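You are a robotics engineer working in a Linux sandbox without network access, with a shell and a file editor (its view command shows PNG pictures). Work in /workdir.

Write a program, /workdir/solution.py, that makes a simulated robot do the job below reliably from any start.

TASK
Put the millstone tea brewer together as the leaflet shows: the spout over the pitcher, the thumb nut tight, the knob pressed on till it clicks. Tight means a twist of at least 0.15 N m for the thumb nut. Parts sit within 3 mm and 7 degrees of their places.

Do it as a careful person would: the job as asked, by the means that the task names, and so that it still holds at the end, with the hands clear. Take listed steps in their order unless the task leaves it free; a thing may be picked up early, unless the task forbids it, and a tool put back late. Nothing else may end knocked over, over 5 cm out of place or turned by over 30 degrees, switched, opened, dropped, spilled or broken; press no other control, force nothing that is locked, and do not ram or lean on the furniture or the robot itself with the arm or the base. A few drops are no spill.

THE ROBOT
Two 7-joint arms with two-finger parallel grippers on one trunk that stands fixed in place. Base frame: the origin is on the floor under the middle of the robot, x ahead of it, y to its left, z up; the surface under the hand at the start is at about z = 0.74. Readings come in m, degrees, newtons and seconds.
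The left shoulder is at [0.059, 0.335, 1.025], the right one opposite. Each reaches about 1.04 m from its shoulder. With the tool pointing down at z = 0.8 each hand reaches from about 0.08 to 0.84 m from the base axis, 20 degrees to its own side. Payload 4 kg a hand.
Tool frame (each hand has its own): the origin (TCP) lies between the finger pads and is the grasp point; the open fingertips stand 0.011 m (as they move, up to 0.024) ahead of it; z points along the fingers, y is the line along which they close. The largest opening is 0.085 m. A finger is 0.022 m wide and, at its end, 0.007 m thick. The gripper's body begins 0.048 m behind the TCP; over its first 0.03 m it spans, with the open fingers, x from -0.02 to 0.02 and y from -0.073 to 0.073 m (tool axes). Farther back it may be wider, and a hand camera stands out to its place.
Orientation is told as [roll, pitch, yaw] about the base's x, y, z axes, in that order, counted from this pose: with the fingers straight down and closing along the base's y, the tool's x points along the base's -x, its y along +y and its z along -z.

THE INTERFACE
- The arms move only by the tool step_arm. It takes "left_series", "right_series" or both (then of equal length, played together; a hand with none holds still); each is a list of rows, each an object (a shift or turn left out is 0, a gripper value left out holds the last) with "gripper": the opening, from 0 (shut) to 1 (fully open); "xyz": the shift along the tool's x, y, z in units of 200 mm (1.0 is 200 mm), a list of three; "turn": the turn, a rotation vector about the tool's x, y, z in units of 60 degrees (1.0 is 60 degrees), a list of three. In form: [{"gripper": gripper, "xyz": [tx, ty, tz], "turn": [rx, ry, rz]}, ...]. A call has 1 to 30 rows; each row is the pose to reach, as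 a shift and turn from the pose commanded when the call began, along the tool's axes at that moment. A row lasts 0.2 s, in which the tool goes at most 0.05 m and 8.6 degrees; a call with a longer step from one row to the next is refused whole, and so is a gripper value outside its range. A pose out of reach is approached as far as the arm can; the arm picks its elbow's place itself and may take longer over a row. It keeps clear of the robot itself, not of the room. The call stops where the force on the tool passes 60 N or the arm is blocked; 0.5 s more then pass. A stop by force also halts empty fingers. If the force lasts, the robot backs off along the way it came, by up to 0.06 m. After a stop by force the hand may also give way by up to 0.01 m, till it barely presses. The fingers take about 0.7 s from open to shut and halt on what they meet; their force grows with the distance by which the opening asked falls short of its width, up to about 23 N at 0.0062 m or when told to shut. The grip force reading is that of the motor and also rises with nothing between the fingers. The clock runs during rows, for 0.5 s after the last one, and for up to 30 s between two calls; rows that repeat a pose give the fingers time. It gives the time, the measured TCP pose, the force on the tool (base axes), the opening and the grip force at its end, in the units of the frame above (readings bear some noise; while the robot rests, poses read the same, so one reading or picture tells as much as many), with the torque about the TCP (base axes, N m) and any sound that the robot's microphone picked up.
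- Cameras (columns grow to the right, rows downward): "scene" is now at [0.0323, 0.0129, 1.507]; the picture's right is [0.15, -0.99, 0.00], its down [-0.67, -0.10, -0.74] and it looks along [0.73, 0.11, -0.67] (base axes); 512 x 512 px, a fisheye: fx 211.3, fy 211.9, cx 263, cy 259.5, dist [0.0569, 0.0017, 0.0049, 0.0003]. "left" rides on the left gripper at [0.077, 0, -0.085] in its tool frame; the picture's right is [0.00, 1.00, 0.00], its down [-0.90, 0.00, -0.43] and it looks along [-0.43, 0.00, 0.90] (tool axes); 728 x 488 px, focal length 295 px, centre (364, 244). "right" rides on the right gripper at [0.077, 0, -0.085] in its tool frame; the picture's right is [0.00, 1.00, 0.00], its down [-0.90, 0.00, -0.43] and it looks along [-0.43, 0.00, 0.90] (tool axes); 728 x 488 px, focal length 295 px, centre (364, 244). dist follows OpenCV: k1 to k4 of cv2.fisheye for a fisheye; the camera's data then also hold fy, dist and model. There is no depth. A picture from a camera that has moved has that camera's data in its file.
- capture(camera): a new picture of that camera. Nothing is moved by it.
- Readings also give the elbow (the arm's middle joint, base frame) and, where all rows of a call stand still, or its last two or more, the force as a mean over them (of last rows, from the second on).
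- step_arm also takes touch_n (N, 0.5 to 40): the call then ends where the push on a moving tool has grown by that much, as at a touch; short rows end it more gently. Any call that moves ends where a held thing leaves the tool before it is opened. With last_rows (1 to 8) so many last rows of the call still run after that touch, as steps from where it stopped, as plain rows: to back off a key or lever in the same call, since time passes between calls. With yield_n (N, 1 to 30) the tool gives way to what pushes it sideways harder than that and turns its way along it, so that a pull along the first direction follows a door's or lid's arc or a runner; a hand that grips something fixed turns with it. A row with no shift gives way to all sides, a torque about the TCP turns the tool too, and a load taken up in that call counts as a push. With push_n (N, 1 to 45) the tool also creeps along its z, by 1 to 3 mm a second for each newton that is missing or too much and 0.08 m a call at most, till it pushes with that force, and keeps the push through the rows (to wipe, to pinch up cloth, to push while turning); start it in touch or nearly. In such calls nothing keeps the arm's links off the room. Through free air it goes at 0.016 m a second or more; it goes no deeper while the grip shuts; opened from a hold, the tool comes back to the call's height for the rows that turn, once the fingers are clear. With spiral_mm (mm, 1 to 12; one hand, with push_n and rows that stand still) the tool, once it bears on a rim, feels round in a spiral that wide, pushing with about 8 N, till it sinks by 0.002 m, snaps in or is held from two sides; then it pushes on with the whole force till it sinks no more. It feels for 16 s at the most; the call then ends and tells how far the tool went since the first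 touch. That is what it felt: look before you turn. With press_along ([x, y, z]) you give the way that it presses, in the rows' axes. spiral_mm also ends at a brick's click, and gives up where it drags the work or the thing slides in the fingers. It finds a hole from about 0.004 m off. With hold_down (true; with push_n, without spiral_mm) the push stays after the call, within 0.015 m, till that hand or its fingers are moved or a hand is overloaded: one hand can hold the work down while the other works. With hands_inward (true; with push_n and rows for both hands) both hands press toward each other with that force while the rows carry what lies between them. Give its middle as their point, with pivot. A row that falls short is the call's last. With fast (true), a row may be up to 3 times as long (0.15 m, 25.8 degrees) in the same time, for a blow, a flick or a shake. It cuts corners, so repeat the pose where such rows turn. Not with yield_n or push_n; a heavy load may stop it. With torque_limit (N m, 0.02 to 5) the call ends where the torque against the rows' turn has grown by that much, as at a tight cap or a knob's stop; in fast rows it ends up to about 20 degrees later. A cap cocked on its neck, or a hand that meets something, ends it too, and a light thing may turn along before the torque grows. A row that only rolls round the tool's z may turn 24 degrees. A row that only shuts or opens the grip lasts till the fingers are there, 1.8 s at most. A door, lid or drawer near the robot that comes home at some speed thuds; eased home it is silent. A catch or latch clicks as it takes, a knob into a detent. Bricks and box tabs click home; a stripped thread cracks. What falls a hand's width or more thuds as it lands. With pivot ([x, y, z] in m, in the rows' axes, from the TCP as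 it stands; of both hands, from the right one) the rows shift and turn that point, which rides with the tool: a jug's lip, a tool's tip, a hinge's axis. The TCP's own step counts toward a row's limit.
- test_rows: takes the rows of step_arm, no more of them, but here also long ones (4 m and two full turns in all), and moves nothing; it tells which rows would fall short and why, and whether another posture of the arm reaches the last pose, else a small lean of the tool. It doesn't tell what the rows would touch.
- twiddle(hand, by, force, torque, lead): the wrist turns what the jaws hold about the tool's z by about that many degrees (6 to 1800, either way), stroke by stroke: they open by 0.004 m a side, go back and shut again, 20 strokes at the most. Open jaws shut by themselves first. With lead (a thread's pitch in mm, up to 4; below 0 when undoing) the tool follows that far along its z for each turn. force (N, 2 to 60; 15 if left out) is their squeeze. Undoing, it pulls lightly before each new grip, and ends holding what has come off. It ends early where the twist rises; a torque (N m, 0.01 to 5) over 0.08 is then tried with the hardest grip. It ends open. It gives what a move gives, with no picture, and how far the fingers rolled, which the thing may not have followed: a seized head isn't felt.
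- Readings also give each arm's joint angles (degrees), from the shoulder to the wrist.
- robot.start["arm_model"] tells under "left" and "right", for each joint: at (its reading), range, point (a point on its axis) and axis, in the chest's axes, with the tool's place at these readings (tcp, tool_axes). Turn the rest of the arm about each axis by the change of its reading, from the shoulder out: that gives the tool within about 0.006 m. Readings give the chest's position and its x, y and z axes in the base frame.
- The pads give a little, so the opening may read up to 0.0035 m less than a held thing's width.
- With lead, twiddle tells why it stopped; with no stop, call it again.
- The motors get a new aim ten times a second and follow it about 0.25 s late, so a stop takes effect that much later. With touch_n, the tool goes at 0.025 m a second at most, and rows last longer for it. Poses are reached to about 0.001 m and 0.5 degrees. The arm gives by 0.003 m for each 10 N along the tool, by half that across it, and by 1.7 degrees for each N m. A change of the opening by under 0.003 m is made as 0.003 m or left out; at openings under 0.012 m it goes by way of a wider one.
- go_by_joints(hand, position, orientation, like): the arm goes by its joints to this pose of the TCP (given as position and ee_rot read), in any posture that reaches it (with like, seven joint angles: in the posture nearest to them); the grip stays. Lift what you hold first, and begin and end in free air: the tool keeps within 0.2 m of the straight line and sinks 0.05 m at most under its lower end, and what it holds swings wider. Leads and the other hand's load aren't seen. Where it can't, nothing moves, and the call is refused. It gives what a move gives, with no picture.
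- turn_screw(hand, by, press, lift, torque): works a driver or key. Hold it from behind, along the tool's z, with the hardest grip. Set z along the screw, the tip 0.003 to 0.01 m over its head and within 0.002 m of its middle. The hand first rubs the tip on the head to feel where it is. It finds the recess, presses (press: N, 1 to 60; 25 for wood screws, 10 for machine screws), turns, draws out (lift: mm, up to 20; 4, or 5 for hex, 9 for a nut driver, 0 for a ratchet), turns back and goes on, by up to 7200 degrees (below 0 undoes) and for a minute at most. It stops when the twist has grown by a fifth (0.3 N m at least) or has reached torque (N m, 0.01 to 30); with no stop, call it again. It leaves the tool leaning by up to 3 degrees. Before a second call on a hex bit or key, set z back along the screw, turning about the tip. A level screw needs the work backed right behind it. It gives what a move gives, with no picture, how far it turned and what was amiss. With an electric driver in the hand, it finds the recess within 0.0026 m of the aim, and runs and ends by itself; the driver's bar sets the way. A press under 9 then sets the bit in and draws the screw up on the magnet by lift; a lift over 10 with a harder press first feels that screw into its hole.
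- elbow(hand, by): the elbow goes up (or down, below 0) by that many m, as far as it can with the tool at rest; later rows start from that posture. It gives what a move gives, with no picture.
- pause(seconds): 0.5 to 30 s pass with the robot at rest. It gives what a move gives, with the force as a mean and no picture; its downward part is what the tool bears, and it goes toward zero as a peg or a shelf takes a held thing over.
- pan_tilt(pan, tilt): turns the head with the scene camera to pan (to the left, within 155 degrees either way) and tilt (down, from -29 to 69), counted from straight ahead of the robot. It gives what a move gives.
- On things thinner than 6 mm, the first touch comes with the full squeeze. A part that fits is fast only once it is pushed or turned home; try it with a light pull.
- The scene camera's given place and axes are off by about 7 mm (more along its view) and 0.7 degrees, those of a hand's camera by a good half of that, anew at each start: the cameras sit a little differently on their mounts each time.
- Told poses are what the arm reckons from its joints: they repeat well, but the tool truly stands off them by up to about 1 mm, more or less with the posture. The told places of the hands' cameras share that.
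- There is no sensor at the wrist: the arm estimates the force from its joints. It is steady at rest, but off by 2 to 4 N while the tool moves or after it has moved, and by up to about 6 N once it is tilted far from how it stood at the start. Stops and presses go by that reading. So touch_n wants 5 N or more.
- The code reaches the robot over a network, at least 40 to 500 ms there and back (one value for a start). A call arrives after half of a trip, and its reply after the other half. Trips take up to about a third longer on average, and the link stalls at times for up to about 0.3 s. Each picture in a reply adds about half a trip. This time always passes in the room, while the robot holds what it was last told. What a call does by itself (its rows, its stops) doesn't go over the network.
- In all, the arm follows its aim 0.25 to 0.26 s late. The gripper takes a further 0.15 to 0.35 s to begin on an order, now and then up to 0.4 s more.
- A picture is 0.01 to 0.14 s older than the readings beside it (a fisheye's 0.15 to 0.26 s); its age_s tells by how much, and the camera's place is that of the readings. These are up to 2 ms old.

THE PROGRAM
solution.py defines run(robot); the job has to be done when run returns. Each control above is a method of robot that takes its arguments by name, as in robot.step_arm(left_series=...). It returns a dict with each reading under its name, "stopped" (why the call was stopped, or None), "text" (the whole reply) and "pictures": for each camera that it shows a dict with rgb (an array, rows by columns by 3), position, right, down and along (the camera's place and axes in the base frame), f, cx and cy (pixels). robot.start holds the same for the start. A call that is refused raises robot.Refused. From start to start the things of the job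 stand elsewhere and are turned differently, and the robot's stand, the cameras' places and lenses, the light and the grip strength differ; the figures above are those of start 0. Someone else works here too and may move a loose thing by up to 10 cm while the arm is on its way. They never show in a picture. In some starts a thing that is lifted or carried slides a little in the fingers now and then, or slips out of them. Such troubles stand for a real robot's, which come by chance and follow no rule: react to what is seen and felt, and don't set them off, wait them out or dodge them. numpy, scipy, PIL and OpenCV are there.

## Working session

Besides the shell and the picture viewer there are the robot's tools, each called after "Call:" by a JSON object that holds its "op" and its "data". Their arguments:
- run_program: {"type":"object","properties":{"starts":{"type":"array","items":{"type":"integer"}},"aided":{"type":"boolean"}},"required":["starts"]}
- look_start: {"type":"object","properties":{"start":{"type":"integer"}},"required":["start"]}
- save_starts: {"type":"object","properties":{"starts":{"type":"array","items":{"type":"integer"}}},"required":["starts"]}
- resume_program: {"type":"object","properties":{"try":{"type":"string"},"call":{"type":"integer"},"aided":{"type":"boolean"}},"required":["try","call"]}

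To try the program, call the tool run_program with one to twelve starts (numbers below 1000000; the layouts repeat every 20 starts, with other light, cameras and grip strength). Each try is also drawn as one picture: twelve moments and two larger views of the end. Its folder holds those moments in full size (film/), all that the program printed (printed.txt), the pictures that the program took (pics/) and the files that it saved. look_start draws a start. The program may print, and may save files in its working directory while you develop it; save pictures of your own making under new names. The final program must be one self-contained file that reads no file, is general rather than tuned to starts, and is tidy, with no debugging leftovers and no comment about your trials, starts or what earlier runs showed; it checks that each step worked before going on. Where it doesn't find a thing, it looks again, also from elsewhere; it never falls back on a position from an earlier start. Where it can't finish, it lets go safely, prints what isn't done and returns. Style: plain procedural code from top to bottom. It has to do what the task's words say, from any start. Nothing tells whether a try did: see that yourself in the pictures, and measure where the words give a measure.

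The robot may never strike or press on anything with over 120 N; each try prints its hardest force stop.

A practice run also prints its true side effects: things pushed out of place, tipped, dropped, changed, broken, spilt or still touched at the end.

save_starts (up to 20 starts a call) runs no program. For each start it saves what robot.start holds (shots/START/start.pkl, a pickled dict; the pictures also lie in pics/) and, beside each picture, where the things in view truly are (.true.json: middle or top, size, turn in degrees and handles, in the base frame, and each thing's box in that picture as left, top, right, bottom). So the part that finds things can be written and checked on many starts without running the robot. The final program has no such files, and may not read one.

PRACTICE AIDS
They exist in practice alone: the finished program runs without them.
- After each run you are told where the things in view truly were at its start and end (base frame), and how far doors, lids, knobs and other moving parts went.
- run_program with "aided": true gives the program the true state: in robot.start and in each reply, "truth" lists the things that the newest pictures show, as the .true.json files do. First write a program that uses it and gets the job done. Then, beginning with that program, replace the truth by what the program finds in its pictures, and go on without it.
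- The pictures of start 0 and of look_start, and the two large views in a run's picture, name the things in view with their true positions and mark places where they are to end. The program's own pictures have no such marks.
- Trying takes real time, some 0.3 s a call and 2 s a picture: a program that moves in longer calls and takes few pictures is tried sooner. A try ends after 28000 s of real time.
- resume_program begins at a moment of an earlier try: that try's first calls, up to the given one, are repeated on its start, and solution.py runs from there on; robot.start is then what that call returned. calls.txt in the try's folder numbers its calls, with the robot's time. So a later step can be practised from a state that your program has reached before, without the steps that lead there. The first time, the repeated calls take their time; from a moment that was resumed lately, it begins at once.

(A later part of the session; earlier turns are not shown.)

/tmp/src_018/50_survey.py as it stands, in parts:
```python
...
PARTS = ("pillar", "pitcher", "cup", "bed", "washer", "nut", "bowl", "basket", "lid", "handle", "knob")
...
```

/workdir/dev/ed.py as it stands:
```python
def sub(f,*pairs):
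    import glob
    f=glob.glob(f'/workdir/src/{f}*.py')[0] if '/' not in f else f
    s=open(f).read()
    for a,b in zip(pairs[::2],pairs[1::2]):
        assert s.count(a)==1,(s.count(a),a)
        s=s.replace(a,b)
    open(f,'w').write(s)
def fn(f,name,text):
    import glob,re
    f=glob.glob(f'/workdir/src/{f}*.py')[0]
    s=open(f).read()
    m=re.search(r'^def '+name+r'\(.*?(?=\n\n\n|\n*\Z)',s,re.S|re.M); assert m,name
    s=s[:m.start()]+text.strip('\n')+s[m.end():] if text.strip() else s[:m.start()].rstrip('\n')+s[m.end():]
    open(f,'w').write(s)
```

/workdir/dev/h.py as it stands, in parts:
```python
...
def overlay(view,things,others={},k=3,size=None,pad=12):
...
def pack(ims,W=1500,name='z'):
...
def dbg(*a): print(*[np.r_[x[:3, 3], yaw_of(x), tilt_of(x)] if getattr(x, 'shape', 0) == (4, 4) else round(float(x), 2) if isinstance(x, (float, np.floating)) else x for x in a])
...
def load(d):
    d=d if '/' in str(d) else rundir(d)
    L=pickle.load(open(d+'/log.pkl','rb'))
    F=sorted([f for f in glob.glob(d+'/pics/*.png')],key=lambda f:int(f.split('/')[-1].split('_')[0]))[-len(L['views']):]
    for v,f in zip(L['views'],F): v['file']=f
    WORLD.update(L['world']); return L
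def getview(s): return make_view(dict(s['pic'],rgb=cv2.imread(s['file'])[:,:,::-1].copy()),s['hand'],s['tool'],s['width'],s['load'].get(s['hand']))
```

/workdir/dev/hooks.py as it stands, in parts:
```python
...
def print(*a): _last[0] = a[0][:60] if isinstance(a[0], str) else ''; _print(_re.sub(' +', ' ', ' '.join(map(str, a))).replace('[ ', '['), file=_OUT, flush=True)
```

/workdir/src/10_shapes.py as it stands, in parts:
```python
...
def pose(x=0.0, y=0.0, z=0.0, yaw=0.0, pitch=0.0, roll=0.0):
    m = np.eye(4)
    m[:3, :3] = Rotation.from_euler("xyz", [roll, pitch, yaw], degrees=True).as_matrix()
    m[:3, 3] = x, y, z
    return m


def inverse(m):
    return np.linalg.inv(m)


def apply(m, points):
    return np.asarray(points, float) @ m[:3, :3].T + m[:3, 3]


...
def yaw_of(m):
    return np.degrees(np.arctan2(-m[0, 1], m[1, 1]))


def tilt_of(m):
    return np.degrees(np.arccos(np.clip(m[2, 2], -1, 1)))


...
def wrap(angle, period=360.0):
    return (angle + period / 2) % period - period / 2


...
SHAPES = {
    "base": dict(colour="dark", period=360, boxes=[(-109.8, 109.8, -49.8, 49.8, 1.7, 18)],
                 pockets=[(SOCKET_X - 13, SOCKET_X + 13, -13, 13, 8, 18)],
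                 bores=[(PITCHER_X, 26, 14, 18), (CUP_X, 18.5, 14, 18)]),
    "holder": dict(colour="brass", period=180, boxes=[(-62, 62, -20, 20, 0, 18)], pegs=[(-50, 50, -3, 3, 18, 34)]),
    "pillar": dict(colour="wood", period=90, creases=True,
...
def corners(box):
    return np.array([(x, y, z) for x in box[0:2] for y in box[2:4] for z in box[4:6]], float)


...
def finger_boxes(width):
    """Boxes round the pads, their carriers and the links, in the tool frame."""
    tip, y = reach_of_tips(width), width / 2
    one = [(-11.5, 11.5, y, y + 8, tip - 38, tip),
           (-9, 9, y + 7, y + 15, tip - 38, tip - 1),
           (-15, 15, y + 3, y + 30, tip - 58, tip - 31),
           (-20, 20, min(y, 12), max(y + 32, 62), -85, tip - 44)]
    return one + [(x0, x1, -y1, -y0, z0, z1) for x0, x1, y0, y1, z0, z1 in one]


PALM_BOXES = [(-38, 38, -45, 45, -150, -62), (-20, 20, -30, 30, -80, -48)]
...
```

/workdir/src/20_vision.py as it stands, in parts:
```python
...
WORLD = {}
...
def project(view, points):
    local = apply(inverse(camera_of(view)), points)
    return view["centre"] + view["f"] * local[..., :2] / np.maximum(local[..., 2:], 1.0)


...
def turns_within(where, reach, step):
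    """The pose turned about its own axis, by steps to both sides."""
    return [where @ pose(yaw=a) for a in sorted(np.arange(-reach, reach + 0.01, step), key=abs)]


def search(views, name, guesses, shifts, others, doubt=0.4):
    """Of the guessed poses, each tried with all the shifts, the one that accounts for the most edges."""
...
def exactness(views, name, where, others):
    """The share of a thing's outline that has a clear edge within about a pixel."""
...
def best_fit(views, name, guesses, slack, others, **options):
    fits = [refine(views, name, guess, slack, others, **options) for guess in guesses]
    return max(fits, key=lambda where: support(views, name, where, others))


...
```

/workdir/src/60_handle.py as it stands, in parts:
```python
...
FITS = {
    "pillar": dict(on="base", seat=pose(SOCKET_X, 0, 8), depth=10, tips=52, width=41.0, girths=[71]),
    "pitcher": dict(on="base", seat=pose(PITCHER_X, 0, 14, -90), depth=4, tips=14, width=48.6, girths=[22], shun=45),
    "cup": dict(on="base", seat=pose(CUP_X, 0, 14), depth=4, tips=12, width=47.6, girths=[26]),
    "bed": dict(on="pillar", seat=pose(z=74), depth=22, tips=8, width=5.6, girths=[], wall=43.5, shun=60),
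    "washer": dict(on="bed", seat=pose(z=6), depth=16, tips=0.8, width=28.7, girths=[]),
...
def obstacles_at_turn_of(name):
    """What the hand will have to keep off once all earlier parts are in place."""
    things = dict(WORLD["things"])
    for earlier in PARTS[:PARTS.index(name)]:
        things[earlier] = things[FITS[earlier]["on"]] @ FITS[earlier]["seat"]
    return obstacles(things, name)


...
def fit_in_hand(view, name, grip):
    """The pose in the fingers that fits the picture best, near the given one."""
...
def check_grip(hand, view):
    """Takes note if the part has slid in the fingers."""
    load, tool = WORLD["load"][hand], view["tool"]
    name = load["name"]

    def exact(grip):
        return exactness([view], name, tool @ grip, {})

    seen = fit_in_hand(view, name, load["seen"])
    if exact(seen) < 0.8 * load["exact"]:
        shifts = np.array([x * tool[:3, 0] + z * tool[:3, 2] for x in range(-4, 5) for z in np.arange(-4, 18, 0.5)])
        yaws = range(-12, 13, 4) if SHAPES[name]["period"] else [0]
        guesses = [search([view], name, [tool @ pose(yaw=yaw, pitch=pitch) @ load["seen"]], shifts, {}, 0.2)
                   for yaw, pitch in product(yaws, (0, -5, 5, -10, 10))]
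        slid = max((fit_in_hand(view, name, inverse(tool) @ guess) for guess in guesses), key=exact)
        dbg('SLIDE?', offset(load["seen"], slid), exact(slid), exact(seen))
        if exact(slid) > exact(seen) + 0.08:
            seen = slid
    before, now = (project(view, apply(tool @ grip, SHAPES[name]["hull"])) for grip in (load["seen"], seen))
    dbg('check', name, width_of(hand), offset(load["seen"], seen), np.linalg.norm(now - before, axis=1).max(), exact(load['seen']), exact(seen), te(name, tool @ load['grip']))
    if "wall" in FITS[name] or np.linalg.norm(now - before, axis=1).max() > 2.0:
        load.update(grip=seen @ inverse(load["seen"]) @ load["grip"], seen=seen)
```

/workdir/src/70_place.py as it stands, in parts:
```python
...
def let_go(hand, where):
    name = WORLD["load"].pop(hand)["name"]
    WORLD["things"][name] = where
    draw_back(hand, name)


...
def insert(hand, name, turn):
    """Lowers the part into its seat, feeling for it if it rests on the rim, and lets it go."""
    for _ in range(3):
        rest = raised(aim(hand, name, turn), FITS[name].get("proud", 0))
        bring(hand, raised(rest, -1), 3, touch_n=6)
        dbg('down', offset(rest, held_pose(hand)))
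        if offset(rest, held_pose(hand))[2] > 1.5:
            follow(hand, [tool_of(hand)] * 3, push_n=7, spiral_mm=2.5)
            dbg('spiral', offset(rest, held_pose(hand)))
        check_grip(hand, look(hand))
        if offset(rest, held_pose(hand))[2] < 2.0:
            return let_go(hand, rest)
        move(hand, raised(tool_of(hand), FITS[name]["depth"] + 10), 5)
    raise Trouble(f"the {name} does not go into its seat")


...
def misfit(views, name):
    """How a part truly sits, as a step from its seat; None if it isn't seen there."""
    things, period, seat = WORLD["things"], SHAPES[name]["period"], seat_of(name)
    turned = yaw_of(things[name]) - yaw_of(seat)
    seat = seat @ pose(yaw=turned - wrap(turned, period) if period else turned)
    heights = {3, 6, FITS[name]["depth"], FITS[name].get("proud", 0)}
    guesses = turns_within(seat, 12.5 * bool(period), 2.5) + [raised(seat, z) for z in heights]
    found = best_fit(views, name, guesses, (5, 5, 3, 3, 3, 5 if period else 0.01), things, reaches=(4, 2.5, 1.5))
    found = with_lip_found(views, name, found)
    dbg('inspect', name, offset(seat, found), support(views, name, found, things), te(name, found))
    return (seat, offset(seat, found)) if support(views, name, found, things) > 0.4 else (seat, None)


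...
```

```bash
cd /workdir && cat > /tmp/a.py <<'EOF'
import sys; sys.path.insert(0,'/workdir/dev')
from h import *
ims=[]
for d in ('runs/019_start30','runs/019_start23'):
    L=load(d)
    for k in (5,-1):
        for t in L['views'][k]['truth']:
            if t['name'].split()[-1] in ('bed','bowl','base'): print(d,k,{a:b for a,b in t.items() if a in ('name','centre','yaw','size')})
    print({n:round(yaw_of(w)) for n,w in L['world']['things'].items()})
    for k in (-1,-3):
        v=getview(L['views'][k]); ims.append(overlay(v,{n:L['world']['things'][n] for n in ('bed','cup')},size=370,pad=40))
pack(ims)
EOF
python3 /tmp/a.py
```

```text
runs/019_start30 5 {'name': 'brewer base', 'centre': [0.554, 0.023, 0.749], 'size': [0.22, 0.1, 0.018], 'yaw': -84.0}
runs/019_start30 5 {'name': 'spouted mill bed', 'centre': [0.479, 0.235, 0.75], 'size': [0.116, 0.091, 0.02], 'yaw': 77.0}
runs/019_start30 5 {'name': 'millstone bowl', 'centre': [0.553, -0.233, 0.771], 'size': [0.083, 0.06, 0.062], 'yaw': 18.0}
runs/019_start30 -1 {'name': 'brewer base', 'centre': [0.554, 0.023, 0.749], 'size': [0.22, 0.1, 0.018], 'yaw': -84.0}
runs/019_start30 -1 {'name': 'spouted mill bed', 'centre': [0.546, 0.099, 0.832], 'size': [0.116, 0.091, 0.02], 'yaw': 96.0}
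runs/019_start30 -1 {'name': 'millstone bowl', 'centre': [0.536, 0.088, 0.859], 'size': [0.083, 0.06, 0.062], 'yaw': 168.0}
{'base': -84, 'holder': 93, 'pillar': 99, 'pitcher': -173, 'cup': 6, 'bed': 98, 'washer': -12, 'nut': -12, 'bowl': 168, 'basket': 18, 'lid': 8, 'handle': 38, 'knob': -12}
runs/019_start23 5 {'name': 'brewer base', 'centre': [0.472, 0.12, 0.749], 'size': [0.22, 0.1, 0.018], 'yaw': -91.0}
runs/019_start23 5 {'name': 'spouted mill bed', 'centre': [0.296, 0.335, 0.75], 'size': [0.116, 0.091, 0.02], 'yaw': -31.0}
runs/019_start23 5 {'name': 'millstone bowl', 'centre': [0.473, -0.063, 0.771], 'size': [0.083, 0.06, 0.062], 'yaw': 162.0}
runs/019_start23 -1 {'name': 'brewer base', 'centre': [0.472, 0.12, 0.749], 'size': [0.22, 0.1, 0.018], 'yaw': -91.0}
runs/019_start23 -1 {'name': 'spouted mill bed', 'centre': [0.485, 0.184, 0.832], 'size': [0.116, 0.091, 0.02], 'yaw': 1.0}
runs/019_start23 -1 {'name': 'millstone bowl', 'centre': [0.463, 0.177, 0.859], 'size': [0.083, 0.06, 0.062], 'yaw': -150.0}
{'base': -91, 'holder': 89, 'pillar': 0, 'pitcher': -178, 'cup': 49, 'bed': 1, 'washer': 31, 'nut': -29, 'bowl': -150, 'basket': 31, 'lid': 41, 'handle': 20, 'knob': 31}
```

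View /workdir/pics/z.png

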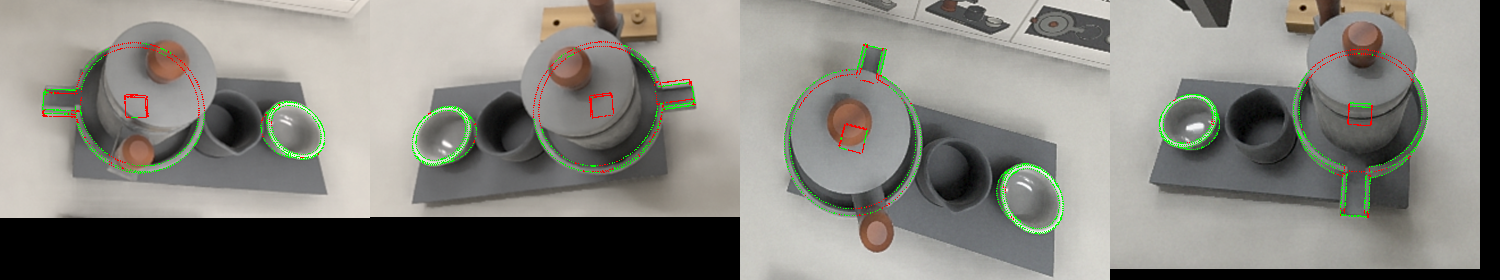

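```bash
cd /workdir && cat > /tmp/e.py <<'EOF'
import sys; sys.path.insert(0,'/workdir/dev')
from ed import *
sub('70','''    turned = yaw_of(things[name]) - yaw_of(seat)
    seat = seat @ pose(yaw=turned - wrap(turned, period) if period else turned)
''','','return let_go(hand, rest)','return let_go(hand, rest @ inverse(turn))')
fn('60','seat_of','''
def seat_of(name, things=None):
    """Where a part belongs. On a round part, the base sets which way it faces."""
    things, on = things or WORLD["things"], FITS[name]["on"]
    return pose(*things[on][:3, 3], yaw_of(things[on if SHAPES[on]["period"] else "base"])) @ FITS[name]["seat"]
''')
sub('60','things[earlier] = things[FITS[earlier]["on"]] @ FITS[earlier]["seat"]','things[earlier] = seat_of(earlier, things)')
EOF
python3 /tmp/e.py; ls runs/019_start21; grep -n "MARK bowl" -A8 runs/019_start21/dbg.txt | cut -c1-250; grep -v "^ *#.*pause" runs/019_start29/dbg.txt | sed -n '/MARK pillar/,/MARK pitcher/p' | cut -c1-200 | head -40
```

```text
calls.txt
dbg.txt
film
film.png
log.pkl
pics
printed.txt
solution.py
69:#290 v60 MARK bowl 530.9
70- #292 step_arm {} [0.3213, 0.5824, 1.0642] [-2.1, -3.7, 1.4] [0.22, -0.42, -0.31] 0.0391 stops so far: 1, the hardest at 60 N | stopped in row 19 (left hand): the force on the tool passed its limit at 60 N (the readings are from after the stop); t
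71-the left hand did not arrive: stopped in row 19 (left hand): the force on the tool passed its limit at 60 N (the readings are from after the stop); the commanded pose is now the measured one; trying again
72- #293 step_arm {} [0.3193, 0.5823, 1.0904] [-5.6, -5.3, -4.1] [0.33, -0.43, -0.18] 0.0384 stops so far: 1, the hardest at 60 N
73- #295 step_arm {} [0.3161, 0.5959, 1.0831] [-1.6, -0.4, 0.9] [-0.31, -0.15, -0.26] 0.0388 stops so far: 2, the hardest at 60 N | stopped in row 4 (left hand): the force on the tool passed its limit at 60 N (the readings are from after the stop); t
74-the left hand did not arrive: stopped in row 4 (left hand): the force on the tool passed its limit at 60 N (the readings are from after the stop); the commanded pose is now the measured one; trying again
75- #296 step_arm {} [0.3149, 0.5949, 1.1105] [-3.8, -3.7, -4.9] [0.19, -0.15, -0.35] 0.0384 stops so far: 2, the hardest at 60 N
76-Traceback (most recent call last):
77- File "solution.py", line 1828, in run
#40 v8 MARK pillar 43.3
#49 v10 relocate knob [516.4 255.8 739.9 -0. 0. ] 0.75 [-0.2 -0.4 -0. ] TE [0.6 0.2 0.1] t0 y0
#55 v11 grip knob 19.6 [-0.1 -0. -0.8 -0. -0.1 -0.2] [0.1 0. -0.2 -0.1 -0.5 0. ] 0.52 [508.9 247. 770.1 49.6 145. ]
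#60 v12 check knob 19.6 [0.4 0. -0.3 -0.1 -0.9 0. ] 0.91 0.47 0.54 TE [0.6 1. -0.7] t0 y-0
#73 v14 relocate pillar [424.6 297.9 740.1 55.6 0. ] 0.71 [0.2 -0.2 -0.2] TE [0.4 0.1 -0.1] t0 y-1
#79 v15 grip pillar 41.2 [-0.7 0.3 1. -0.2 -0.4 0. ] [0.1 0.3 -0.3 -0.3 -0.1 -0. ] 0.51 [424.6 297.9 814.4 -154.4 180. ]
#88 v17 SLIDE? [-1.5 0.1 0.4 -0.4 -0.3 3.3] 0.23 0.23
#88 v17 check pillar 40.8 [-1. 0.1 0.3 -0.4 0.1 0.8] 2.85 0.12 0.23 TE [-1.4 -1.8 1.8] t5 y-2
#88 v17 relocate base [400.6 81. 740.2 -93.2 0. ] 0.8 [0.4 -0.3 -0. ] TE [0.4 -0. -1. ] t0 y0
 #92 step_arm {'touch_n': 6} [0.4057, 0.1444, 0.832] [0.5, 0.2, 2.0] [0.17, -0.14, -0.09] 0.0408 stopped in row 4 (left hand): touch
#92 v17 down [1. 0. 8.4 -0.3 -0.3 -0. ]
 #93 step_arm {'push_n': 7, 'spiral_mm': 2.5} [0.4034, 0.1441, 0.8307] [0.9, -0.5, 7.8] [0.18, -0.18, -0.03] 0.0408 the left tool went since the first touch: [-0.0019, 0.0005, -0.0012]
#93 v17 spiral [-1.1 -0.2 7.1 -0.3 -0.4 -1. ]
#95 v18 SLIDE? [5.8 0.5 0.4 -0.3 5.2 3.9] 0.19 0.17
#95 v18 check pillar 40.8 [-0. 0.2 0.2 -0. 0.6 0.6] 2.32 0.1 0.17 TE [0.2 -3.9 2.9] t8 y-1
#104 v20 SLIDE? [4.9 0.4 1. -0.3 4.1 4. ] 0.22 0.19
#104 v20 check pillar 40.8 [0.2 0. -0.6 -0. -0.4 0.4] 0.96 0.18 0.19 TE [1.2 -5.2 2.4] t8 y0
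#104 v20 relocate base [400.8 81.3 740.1 -93.2 0. ] 0.79 [0.1 0.2 -0. ] TE [0.2 -0.3 -1. ] t0 y0
 #108 step_arm {'touch_n': 6} [0.4057, 0.1435, 0.8318] [0.8, 0.3, 1.5] [0.1, 0.18, 0.05] 0.0408 stopped in row 4 (left hand): touch
#108 v20 down [-0.3 -0.4 8. 0. -0. 0.3]
 #109 step_arm {'push_n': 7, 'spiral_mm': 2.5} [0.407, 0.1397, 0.8315] [1.8, 1.1, 7.3] [0.12, 0.01, -0.01] 0.0408 the left tool went since the first touch: [0.001, -0.0039, -0.0003]
#109 v20 spiral [1.8 -4.3 7.7 -0.1 -0.6 -1.7]
#111 v21 SLIDE? [-5.9 -0.4 -0.6 0. -4.2 4.3] 0.18 0.18
#111 v21 check pillar 40.8 [-0.1 0.1 1. -0.2 0.5 0.6] 1.39 0.16 0.18 TE [-0.6 -3.9 2.3] t7 y-0
#120 v23 SLIDE? [-1.3 0.2 1.3 -0.1 -0.1 3.9] 0.22 0.19
#120 v23 check pillar 40.8 [0.4 0.3 0.4 -0.1 0.6 0.7] 1.4 0.18 0.19 TE [-0.7 -3.6 2.6] t7 y-0
#120 v23 relocate base [400.6 81. 740.1 -93.2 0. ] 0.81 [-0.2 -0.3 0. ] TE [0.4 0. -0.9] t0 y0
 #124 step_arm {'touch_n': 6} [0.4061, 0.1433, 0.8313] [0.4, -0.4, 1.7] [-0.02, -0.08, -0.02] 0.0408 stopped in row 4 (left hand): touch
#124 v23 down [0.4 -0.6 7.5 -0.2 -0. 0.3]
 #125 step_arm {'push_n': 7, 'spiral_mm': 2.5} [0.405, 0.1457, 0.8298] [2.0, -0.2, 5.2] [-0.11, 0.15, 0.05] 0.0408 the left tool went since the first touch: [-0.0014, 0.0027, -0.0014]
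#125 v23 spiral [0.2 1.4 6. -0.5 -0.8 1. ]
#127 v24 SLIDE? [6.5 0.1 -0.4 -0.2 5. 1.1] 0.18 0.19
#127 v24 check pillar 40.8 [0.8 0. 0.8 -0.2 1.4 0.9] 2.23 0.14 0.19 TE [1.3 -3.8 3.1] t8 y-1
the pillar does not go into its seat; trying again
#132 v25 SLIDE? [0.9 0.2 0.1 -0.3 1. 3.5] 0.25 0.26
#132 v25 check pillar 40.8 [1.1 0.2 0.1 -0.5 1. 0.5] 1.98 0.19 0.26 TE [1.8 -4. 3.7] t7 y0
the pillar is not where it was; trying again
#165 v32 relocate pillar [434.3 240.4 739.9 0.7 0. ] 0.68 [0.4 -0. 1.3] TE [0.7 0.6 0.1] t0 y-2
#171 v33 grip pillar 41.2 [-0.3 0.8 0.4 -0.3 -0.3 1.1] [-0. 0.2 -0. -0.1 -0. 0.6] 0.46 [434.3 240.4 814.2 120.7 180. ]
#180 v35 check pillar 41.2 [0.1 -0.1 -0.2 -0.1 0. 0.2] 0.98 0.36 0.41 TE [-0.1 0.5 0.7] t0 y-1
```

View /workdir/runs/019_start21/film.png

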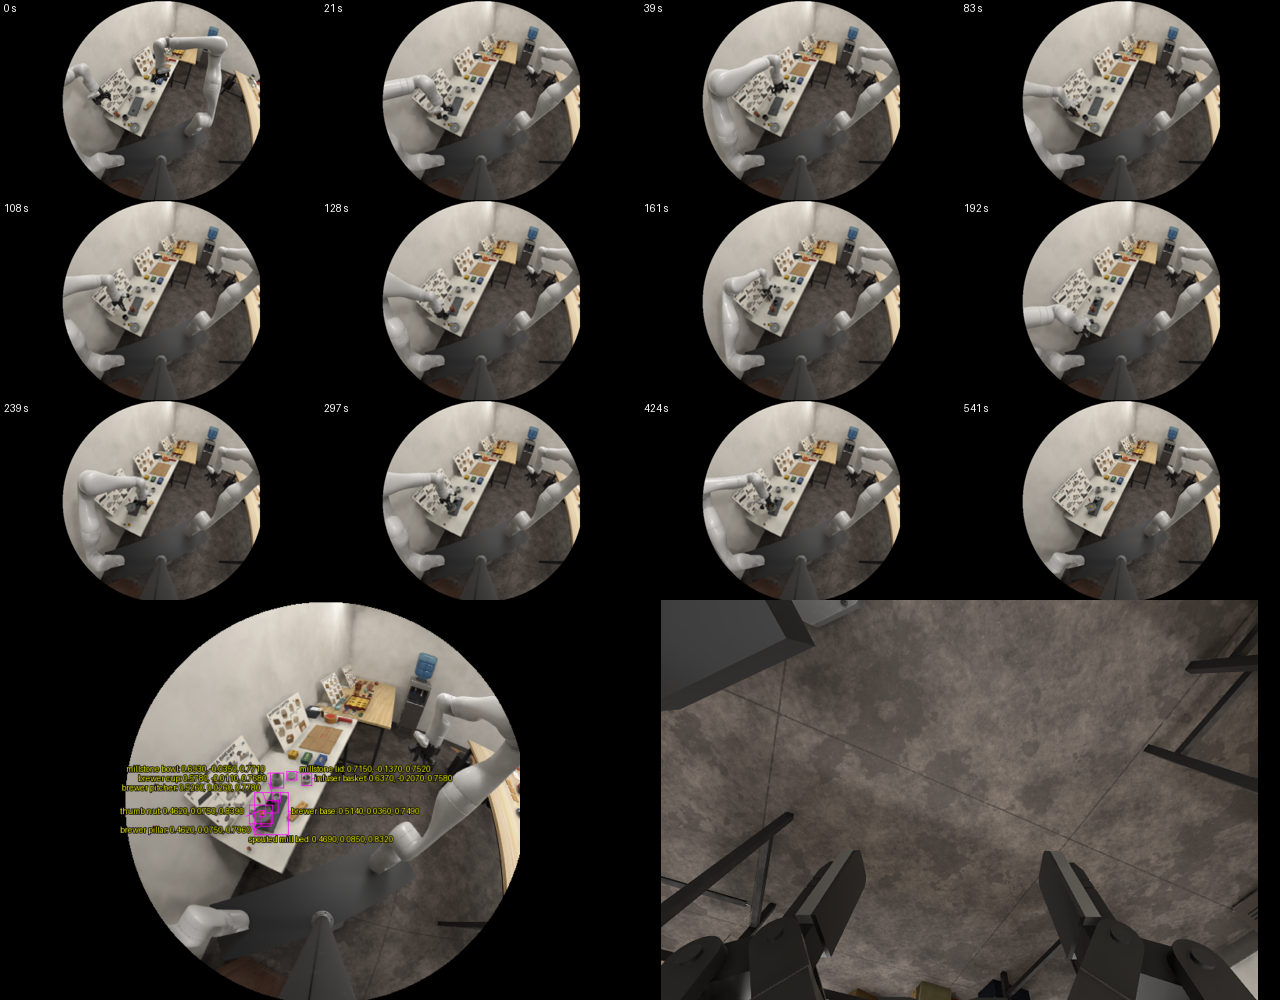

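```bash
cd /workdir && cat > dev/t26.py <<'EOF'
import sys; sys.path.insert(0,'/workdir/dev')
from h import *
# in-hand views with the outline of the believed pose:  dir:k,k,k ...
ims=[]
for a in sys.argv[1:]:
    d,ks=a.split(':'); L=load('runs/'+d)
    for k in map(int,ks.split(',')):
        s=L['views'][k]; v=getview(s)
        ld=(L['views'][k+1]['load'] or s['load'])[s['hand']]
        m=overlay(v,{ld['name']:s['tool']@ld['seen']},size=370,pad=25)
        t=[t for t in s['truth'] or [] if t['name'].split()[-1]==ld['name']]
        cv2.putText(m,'%d t%s'%(k,t[0]['tilt'] if t else ''),(3,14),0,.5,(0,0,255)); ims.append(m)
pack(ims)
EOF
python3 dev/t26.py 019_start29:15,16,17,18 019_start35:15,17 019_start28:66,68,69,71; grep "pillar\|spiral\|down" runs/019_start35/dbg.txt | head -10 | cut -c1-200;  sed -n '/MARK bowl/,/MARK basket/p' runs/019_start28/dbg.txt | cut -c1-200 | head -14
```

```text
#40 v8 MARK pillar 52.1
#71 v14 relocate pillar [513.7 131. 740. 71.7 0. ] 0.66 [-0.2 0. -5.5] TE [-0.7 -0. -0. ] t0 y4
#77 v15 grip pillar 40.6 [0.5 -0. 0.3 -0.1 0.4 -1.4] [-0. -0.3 0.1 0.3 0. -1.2] 0.53 [513.6 131. 814.3 31.7 180. ]
#86 v17 check pillar 40.6 [0.5 -0.1 -0.2 0.1 0.3 -1.1] 1.32 0.44 0.48 TE [0.4 -0.7 -0.3] t1 y4
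#90 v17 down [0.1 -0.6 9.8 -0.1 0.1 0.2]
 #91 step_arm {'push_n': 7, 'spiral_mm': 2.5} [0.4133, 0.1669, 0.8231] [-1.9, -1.7, 1.1] [0.26, -0.17, 0.19] 0.0406 the left tool went since the first touch: [0.0009, 0.0048, -0.009] | stopped in row 
#91 v17 spiral [1.5 4.2 0.5 -0.3 -0.3 -2.2]
#93 v18 check pillar 40.6 [4.2 -1.2 -0.9 1. 3.2 -1. ] 6.83 0.24 0.47 TE [-0.5 -1.6 0.5] t4 y3
#101 v20 inspect pillar [0.1 0.5 0.3 0.3 -0.1 -0.3] 0.69 TE [-0.3 -0.4 -0.3] t0 y1
#101 v20 relocate pillar [412.2 162.3 748. 86.5 0. ] 0.69 [-0.2 -0.4 -0.8] TE [-0.2 -0.3 -0. ] t0 y2
#313 v64 MARK bowl 543.0
#321 v66 relocate bowl [518.3 -111.2 740. -20.5 0. ] 0.77 [0. 0.1 0.1] TE [-0.1 0.2 -0. ] t0 y1
#327 v67 grip bowl 59.1 [-0.4 -0. -0.1 -0. -0.3 0.6] [-0.1 -0. 0.6 0.1 0.4 -0.2] 0.52 [518.3 -111.2 794.9 9.5 180. ]
#337 v69 check bowl 58.9 [0.5 -0.2 -0.4 -0.2 -0.4 0.3] 2.63 0.32 0.46 TE [-0.4 0.8 -3.1] t1 y-3
#337 v69 relocate washer [390.4 196.5 828. 15.9 0. ] 0.79 [-1.4 -0.7 0. ] TE [0.6 1.5 -0.5] t0 y0
 #341 step_arm {'touch_n': 6} [0.3904, 0.1957, 0.887] [0.7, 1.5, 0.0] [-0.25, 0.1, 0.09] 0.0589 stopped in row 8 (left hand): touch
#341 v69 down [0.5 0.3 4.7 0.3 -0.3 -0.1]
 #342 step_arm {'push_n': 7, 'spiral_mm': 2.5} [0.3907, 0.1981, 0.8854] [0.2, -1.6, 5.1] [-0.15, 0.21, 0.01] 0.0589 the left tool went since the first touch: [0.0002, 0.0029, -0.0008]
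#342 v69 spiral [0.8 2.1 3.1 -0.3 -0.2 -0.8]
#344 v70 check bowl 58.9 [-1. 0.3 -0.7 -0.1 -1.6 1. ] 3.59 0.31 0.45 TE [0. 0.1 -3.1] t0 y-3
#353 v72 check bowl 58.9 [-0.1 -0.3 -0.1 0.2 -0. 0.1] 0.59 0.41 0.45 TE [-0.6 -0. -4.4] t2 y-2
#353 v72 relocate washer [391.3 197.1 828. 15.9 0. ] 0.77 [0.9 0.5 0. ] TE [-0.3 0.9 -0.6] t0 y0
 #357 step_arm {'touch_n': 6} [0.3911, 0.1962, 0.8863] [-0.6, -0.8, -1.4] [0.08, -0.01, -0.22] 0.0589 stopped in row 8 (left hand): touch
#357 v72 down [0.7 0.1 4.7 0. -0.2 0. ]Traceback (most recent call last):
  File "/workdir/dev/t26.py", line 9, in <module>
    ld=(L['views'][k+1]['load'] or s['load'])[s['hand']]
       ~~~~~~~~~~~~~~~~~~~~~~~~~~~~~~~~~~~~~~^^^^^^^^^^^
KeyError: 'left'
```

View /workdir/pics/z.png

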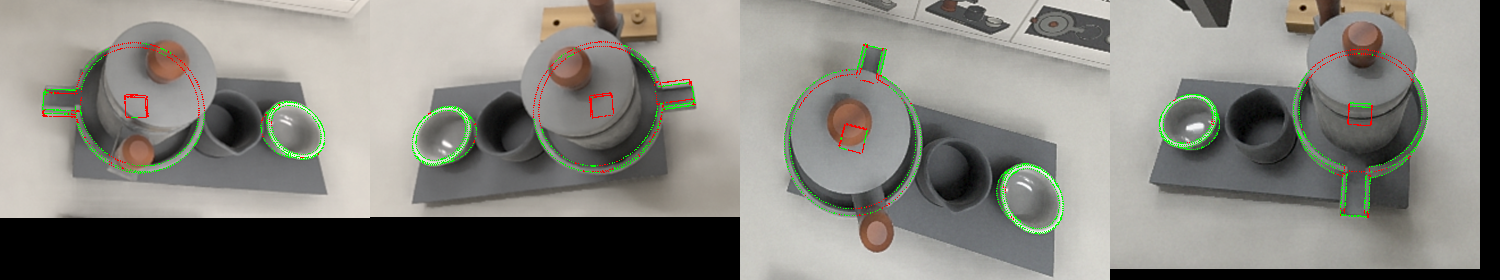

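```bash
cd /workdir && python3 dev/t26.py 019_start29:15,16,17,18 019_start35:15,17 019_start28:67,68,69,70,72,75
```

```text
(no output)
```

View /workdir/pics/z.png

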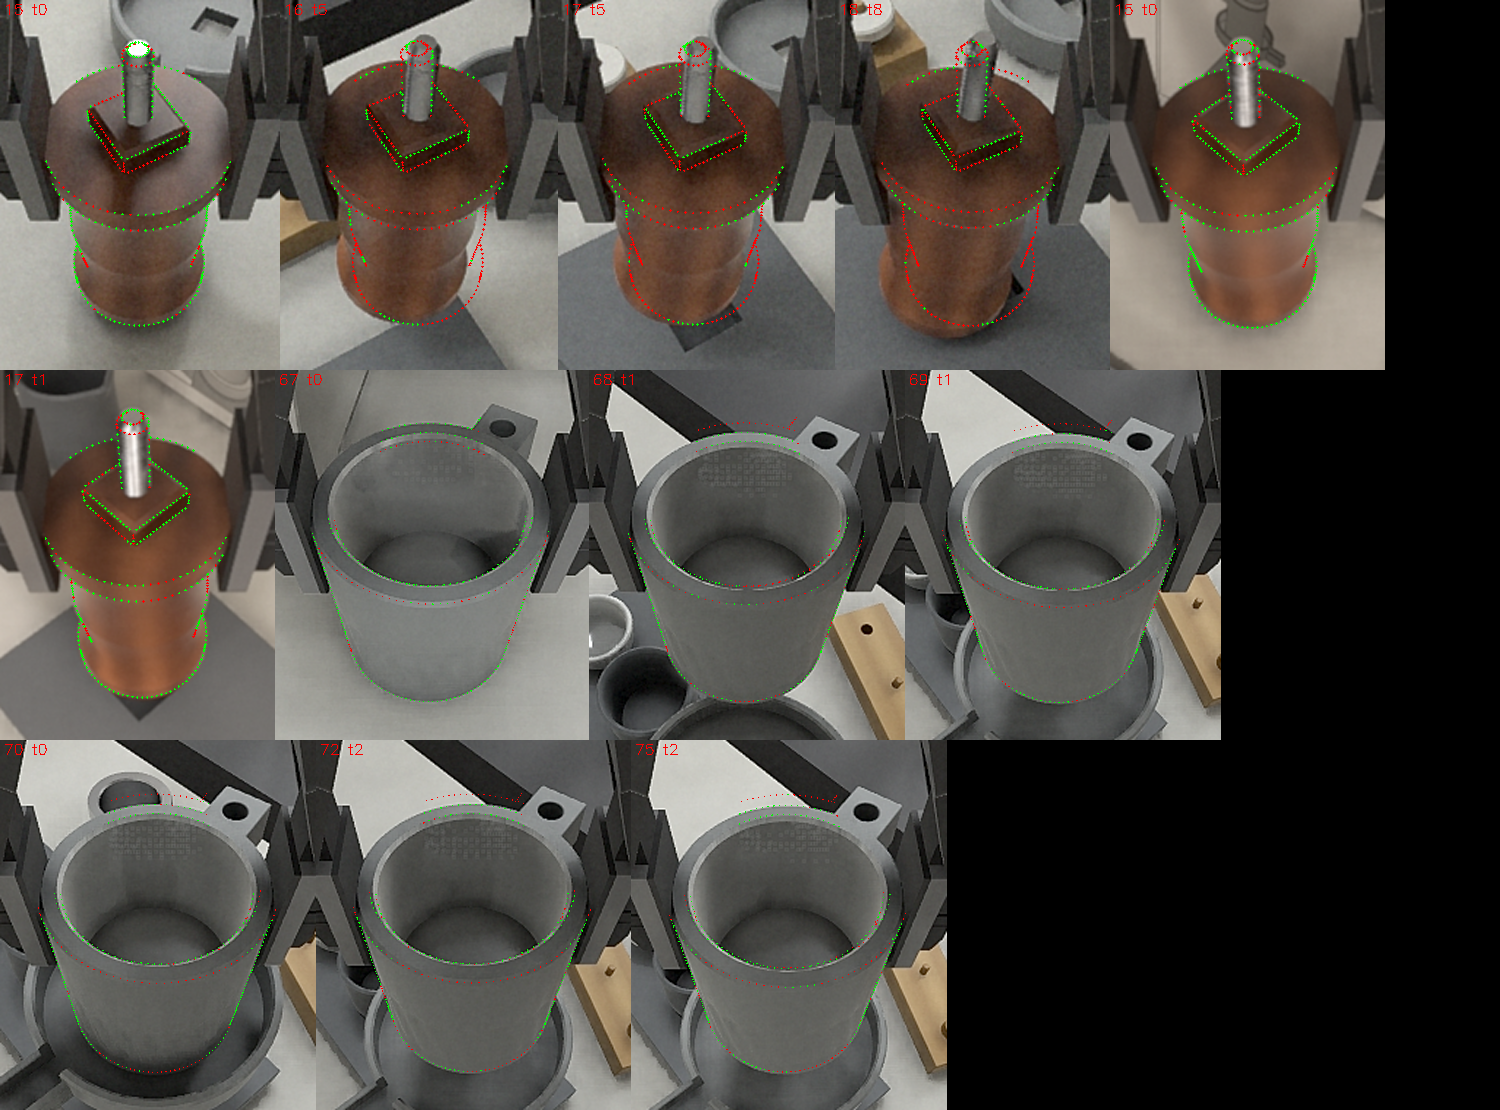

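```bash
cd /workdir && cat > /tmp/a.py <<'EOF'
import sys; sys.path.insert(0,'/workdir/dev')
from h import *
L=load('runs/019_start28'); ims=[]
W=np.array([s['width'] for s in L['views']])
for w in (85,59,25.5,5.5):
    k=int(np.argmin(abs(W-w)+1e-3*abs(np.arange(len(W))-70))); v=getview(L['views'][k])
    m=(255*(v['rgb'][:,:,::-1]/255)**.6).astype('u1').copy()
    for b,c in zip(finger_boxes(v['width'])[:4]+PALM_BOXES,[(0,0,255),(0,255,0),(255,0,0),(0,255,255),(255,0,255),(255,255,0)]):
        p=project(v,apply(v['tool'],corners(b))); cv2.polylines(m,[cv2.convexHull(np.clip(p,-9999,9999).astype(np.int32))],True,c,1)
    ims.append(m[::-1,::-1][:330].copy())
pack(ims)
EOF
python3 /tmp/a.py
```

```text
(no output)
```

View /workdir/pics/z.png

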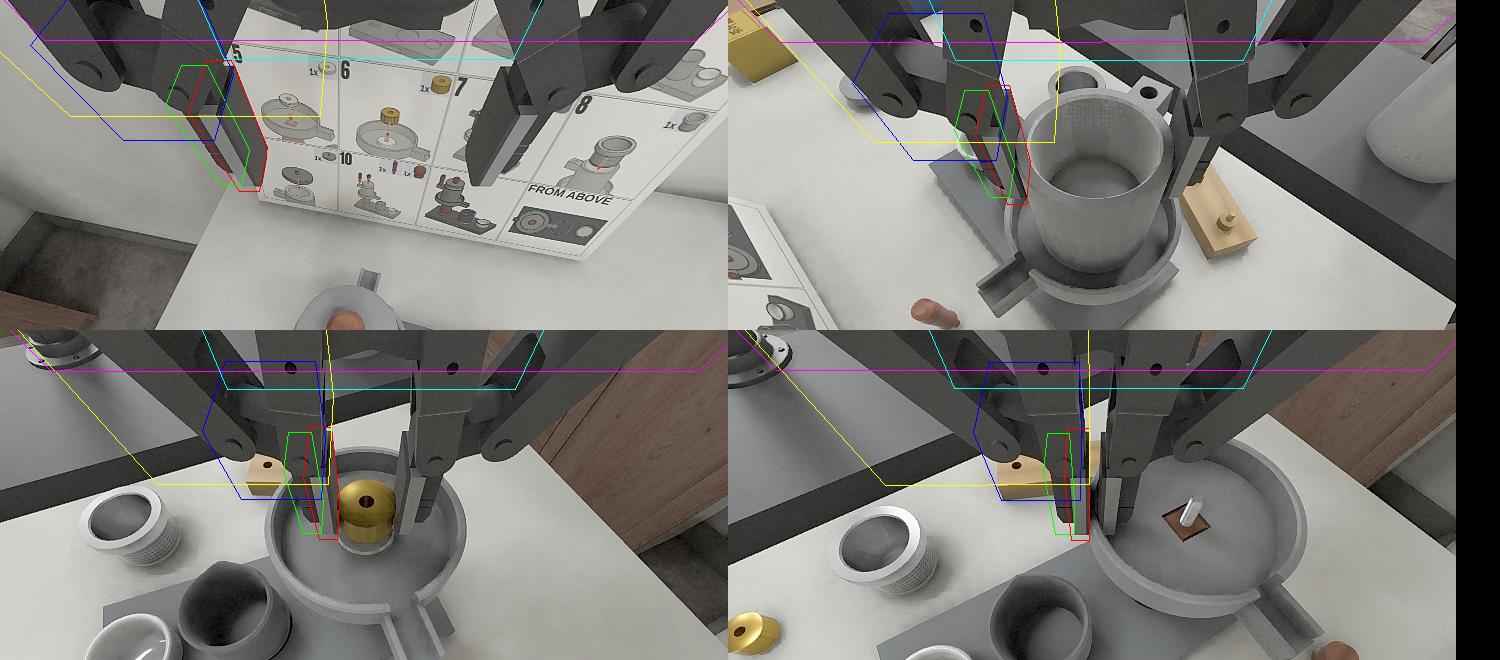

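```bash
cd /workdir && cat > dev/t27.py <<'EOF'
import sys,re; sys.path.insert(0,'/workdir/dev')
import h
from h import *
h.dbg=lambda *a:None; h.te=lambda *a:''; h.width_of=lambda hand:0
R=[]
for d in sys.argv[1:]:
    try: L=load(d); L['views'][0]['load']
    except Exception as e: continue
    txt=open(d+'/dbg.txt').read()
    for m in re.finditer(r'v(\d+) (grip|check) (\w+)',txt):
        k,kind,name=int(m[1]),m[2],m[3]; s=L['views'][k]; v=getview(s); hand=s['hand']
        if kind=='grip':
            ld=L['views'][k+1]['load'].get(hand) if k+1<len(L['views']) else None
            if not ld: continue
            v['held']={}
            seen=fit_in_hand(v,name,ld['grip'])
            WORLD['load']={hand:dict(ld,grip=seen if name=='bed' else ld['grip'],seen=seen,exact=exactness([v],name,v['tool']@seen,{}))}
        else: check_grip(hand,v)
        t=[t for t in s['truth'] or [] if t['name'].split()[-1]==name and 'size' in t]
        if not t: continue
        t=t[0]; w=v['tool']@WORLD['load'][hand]['grip']; b=SHAPES[name]['bounds']
        e=1000*np.array(t['centre'])-apply(w,(b[0::2]+b[1::2])/2*[name!='pitcher',1,1])
        e=np.r_[e@v['tool'][:3,:3],t['tilt']-tilt_of(w),wrap(t['yaw']-yaw_of(w),SHAPES[name]['period'] or 1e-3)]
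        if kind=='check':
            R.append((name,e))
            if np.abs(e[:3]).max()>1.9 or np.abs(e[3:]).max()>3.3: print(d[5:],k,name,np.round(e,1),t['tilt'])
for n in PARTS:
    E=np.array([e for m,e in R if m==n]); print(n,len(E),np.sqrt((E**2).mean(0)))
EOF
time python3 dev/t27.py runs/019_* runs/015_start5
```

```text
019_start28 69 bowl [-0.5 -0.5  3.6  0.7 -2.8] 1
019_start28 70 bowl [ 0.1 -0.2  4.  -1.7 -2.1] 0
019_start28 72 bowl [-0.6 -0.4  4.3  1.8 -1.9] 2
019_start28 73 bowl [-1.1 -0.5  3.8 -1.4 -1.8] 0
019_start28 75 bowl [-0.7 -0.8  4.   1.9 -1.6] 2
019_start28 76 bowl [-0.8 -0.4  3.9 -1.5 -1.7] 0
019_start28 77 bowl [-1.2 -0.8  4.1  0.7 -2.1] 1
019_start29 17 pillar [ 0.9  2.4 -2.1  4.4 -0.8] 5
019_start29 18 pillar [ 2.9  3.  -3.1  6.9 -0.1] 8
019_start29 20 pillar [ 3.7  3.8 -2.5  7.9  0. ] 8
019_start29 21 pillar [ 1.7  3.5 -2.4  6.4 -0.1] 7
019_start29 23 pillar [ 1.3  3.4 -2.7  6.8 -0.2] 7
019_start29 24 pillar [ 3.5  2.7 -3.9  5.7  0.1] 8
019_start29 25 pillar [ 3.3  2.6 -3.9  6.8  0.3] 7
019_start33 63 nut [-0.4  0.8  2.2 -1.5  0. ] 0
019_start35 17 pillar [ 0.3 -0.8  0.3  0.8  3.6] 1
015_start5 79 bowl [ 0.8 -1.3  0.2 -0.4 -6.8] 0
015_start5 80 bowl [ 1.3 -0.9 -0.1 -0.1 -6.3] 0
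pillar 33 [1.33 1.47 1.41 3.01 1.01]
pitcher 27 [0.53 0.42 0.38 0.27 1.32]
cup 26 [0.67 0.32 0.2  0.31 0.  ]
bed 28 [0.56 0.49 0.73 0.92 0.64]
washer 26 [0.53 0.53 0.54 0.68 0.  ]
nut 28 [0.54 0.36 0.84 0.64 0.  ]
bowl 38 [0.59 0.6  1.78 0.7  1.77]
basket 22 [0.39 0.5  0.43 0.24 0.  ]
lid 22 [0.53 0.43 0.32 0.6  0.  ]
handle 24 [0.49 0.5  0.76 0.45 0.  ]
knob 27 [0.45 0.34 0.37 0.53 0.  ]
real	0m36.548s
user	0m34.773s
sys	0m1.029s
```

```bash
cd /workdir && cat > /tmp/e.py <<'EOF'
import sys; sys.path.insert(0,'/workdir/dev')
from ed import *
sub('10','(-20, 20, min(y, 12), max','(-20, 20, y + 3, max')
fn('60','fit_in_hand','''
def fit_in_hand(view, name, grip, reaches=(3, 2, 1.5)):
    """The pose in the fingers that fits the picture best, near the given one."""
    tool = view["tool"]
    if "wall" in FITS[name]:
        guesses, slack = [tool @ pose(yaw=a) @ grip for a in (0, -2, 2, -4, 4)], (5, 5, 5, 5, 15, 10)
    elif SHAPES[name]["period"]:
        guesses, slack = [tool @ grip], (4, 4, 4, 5, 15, 5)
    else:
        guesses, slack = [tool @ grip], (3, 1, 3, 2, 15, 0.01)
    return inverse(tool) @ best_fit([view], name, guesses, slack, {}, axes=tool[:3, :3], reaches=reaches)
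''')
sub('60','''        shifts = np.array([x * tool[:3, 0] + z * tool[:3, 2] for x in range(-4, 5) for z in np.arange(-4, 18, 0.5)])
        yaws = range(-12, 13, 4) if SHAPES[name]["period"] else [0]
        guesses = [search([view], name, [tool @ pose(yaw=yaw, pitch=pitch) @ load["seen"]], shifts, {}, 0.2)
                   for yaw, pitch in product(yaws, (0, -5, 5, -10, 10))]
        slid = max((fit_in_hand(view, name, inverse(tool) @ guess) for guess in guesses), key=exact)
''','''        shifts = np.array([x * tool[:3, 0] + z * tool[:3, 2] for x in range(-4, 5) for z in np.arange(-4, 18, 0.5)])
        guesses = [search([view], name, [tool @ pose(pitch=pitch, roll=roll) @ load["seen"]], shifts, {}, 0.2)
                   for pitch, roll in product((0, -5, 5, -10, 10), (0, -3, 3, -6, 6))]
        slid = max((fit_in_hand(view, name, inverse(tool) @ guess, (6, 4, 2, 1.5)) for guess in guesses), key=exact)
        turned = turns_within(slid, 15 * bool(SHAPES[name]["period"]), 3)
        slid = max((fit_in_hand(view, name, guess, (4, 2, 1.5)) for guess in turned), key=exact)
''','exact(slid) > exact(seen) + 0.08','exact(slid) > exact(seen) + 0.05','exact(seen) < 0.8 * load["exact"]','exact(load["seen"]) < 0.8 * load["exact"]')
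EOF
python3 /tmp/e.py; time python3 dev/t27.py runs/019_* runs/015_start5
```

```text
019_start21 21 pitcher [-2.3 -0.6  3.8 -1.4  0.2] 0
019_start21 22 pitcher [-1.9 -0.   3.6 -1.1  1.7] 0
019_start22 22 pitcher [ -2.2  -0.9   2.3  -4.7 -14.7] 0
019_start27 82 lid [  0.1   0.4  -3.6 -11.3   0. ] 0
019_start28 26 pitcher [-4.7  0.3  5.1 -1.2  2.7] 0
019_start30 56 washer [ 5.2  1.6 -5.5 -2.4 -0. ] 1
019_start35 17 pillar [ 0.3 -0.8  0.3  0.8  3.6] 1
019_start35 26 pitcher [-1.  -0.1  1.3 -0.7  3.6] 0
015_start5 25 pitcher [-3.2  0.1  5.3 -4.7 -3.5] 0
015_start5 26 pitcher [-3.4  0.1  5.4 -5.2 -3.5] 0
pillar 33 [0.48 0.41 0.33 0.42 1.12]
pitcher 27 [1.56 0.39 2.12 1.72 3.37]
cup 26 [0.67 0.32 0.2  0.4  0.  ]
bed 28 [0.56 0.49 0.73 0.92 0.64]
washer 26 [1.14 0.59 1.18 0.81 0.  ]
nut 28 [0.58 0.35 0.75 0.54 0.  ]
bowl 38 [0.41 0.51 0.53 0.39 0.45]
basket 22 [0.39 0.51 0.42 0.24 0.  ]
lid 22 [0.51 0.44 0.82 2.47 0.  ]
handle 24 [0.49 0.51 0.75 0.49 0.  ]
knob 27 [0.45 0.34 0.37 0.53 0.  ]
real	2m42.392s
user	2m33.669s
sys	0m2.054s
```

```bash
cd /workdir && sed -i "s/^h.dbg=lambda \*a:None;/h.dbg=lambda *a: a[0]=='SLIDE?' and a[2]>a[3]+.03 and print('   ',d[5:],k,name,np.round(a[1],1),np.round([a[2],a[3],WORLD['load'][hand]['exact']],2));/" dev/t27.py && (python3 dev/t27.py runs/019_start2* > /tmp/o1 & python3 dev/t27.py runs/019_start3* runs/015_start5 > /tmp/o2; wait; cat /tmp/o1 /tmp/o2 | grep start)
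```

```text
    019_start21 21 pitcher [ 1.3 -0.2 -3.4 -0.  -1.3  0.4] [0.43 0.37 0.39]
019_start21 21 pitcher [-2.3 -0.6  3.8 -1.4  0.2] 0
019_start21 22 pitcher [-1.9 -0.   3.6 -1.1  1.7] 0
    019_start22 21 pitcher [ 2.2 -0.4 -3.2  0.5 -1.1 -3.6] [0.35 0.32 0.34]
    019_start22 22 pitcher [  3.    1.4  -2.2  -4.2   2.7 -16. ] [0.37 0.31 0.34]
019_start22 22 pitcher [ -2.2  -0.9   2.3  -4.7 -14.7] 0
    019_start24 12 knob [ 0.9 -0.6 -0.7  0.7 -0.2 -0. ] [0.56 0.53 0.45]
    019_start27 46 washer [-2.1 -0.2  1.6 -0.6  5.3 -0. ] [0.44 0.4  0.58]
    019_start27 82 lid [ -1.9  -1.    3.2   2.4 -10.9   0.3] [0.49 0.41 0.6 ]
019_start27 82 lid [  0.1   0.4  -3.6 -11.3   0. ] 0
    019_start28 25 pitcher [-0.6  0.3  0.5 -2.2 -0.3 -0.1] [0.42 0.38 0.43]
    019_start28 26 pitcher [ 4.4  0.9 -4.9 -1.4  0.2  2.6] [0.44 0.37 0.43]
019_start28 26 pitcher [-4.7  0.3  5.1 -1.2  2.7] 0
    019_start28 69 bowl [ 0.3 -0.2  3.1 -0.1  0.8  3.5] [0.53 0.34 0.56]
    019_start29 17 pillar [-0.2  5.5 -1.4 -4.3 -0.1 -0.8] [0.42 0.26 0.52]
    019_start29 18 pillar [ 5.3  3.9 -1.1 -2.7  4.3  1.5] [0.4  0.27 0.52]
    019_start30 56 washer [-4.7 -0.7  4.2  3.1  0.7 -0. ] [0.4  0.31 0.51]
019_start30 56 washer [ 5.2  1.6 -5.5 -2.4 -0. ] 1
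    019_start33 63 nut [-1.2  0.1  4.1  0.1 -0.4  0. ] [0.63 0.54 0.67]
019_start35 17 pillar [ 0.3 -0.8  0.3  0.8  3.6] 1
    019_start35 18 pillar [ 4.2 -1.6 -1.1  1.2  3.2 -0.7] [0.49 0.36 0.54]
    019_start35 26 pitcher [ 2.7  1.4 -4.1 -2.7 -0.4 -6.6] [0.41 0.36 0.35]
019_start35 26 pitcher [-1.  -0.1  1.3 -0.7  3.6] 0
    015_start5 25 pitcher [ 1.5  0.1 -5.4 -0.5 -4.8 -1.8] [0.42 0.36 0.36]
015_start5 25 pitcher [-3.2  0.1  5.3 -4.7 -3.5] 0
015_start5 26 pitcher [-3.4  0.1  5.4 -5.2 -3.5] 0
    015_start5 41 bed [ 0.7  0.7 -0.   0.5 -1.6  0.1] [0.56 0.53 0.46]
    015_start5 65 bowl [-1.8 -0.1  5.6  0.2 -1.   6.2] [0.51 0.29 0.52]
    015_start5 79 bowl [ 0.1  0.1 -0.6 -0.2  0.1  5.5] [0.5  0.45 0.46]
```

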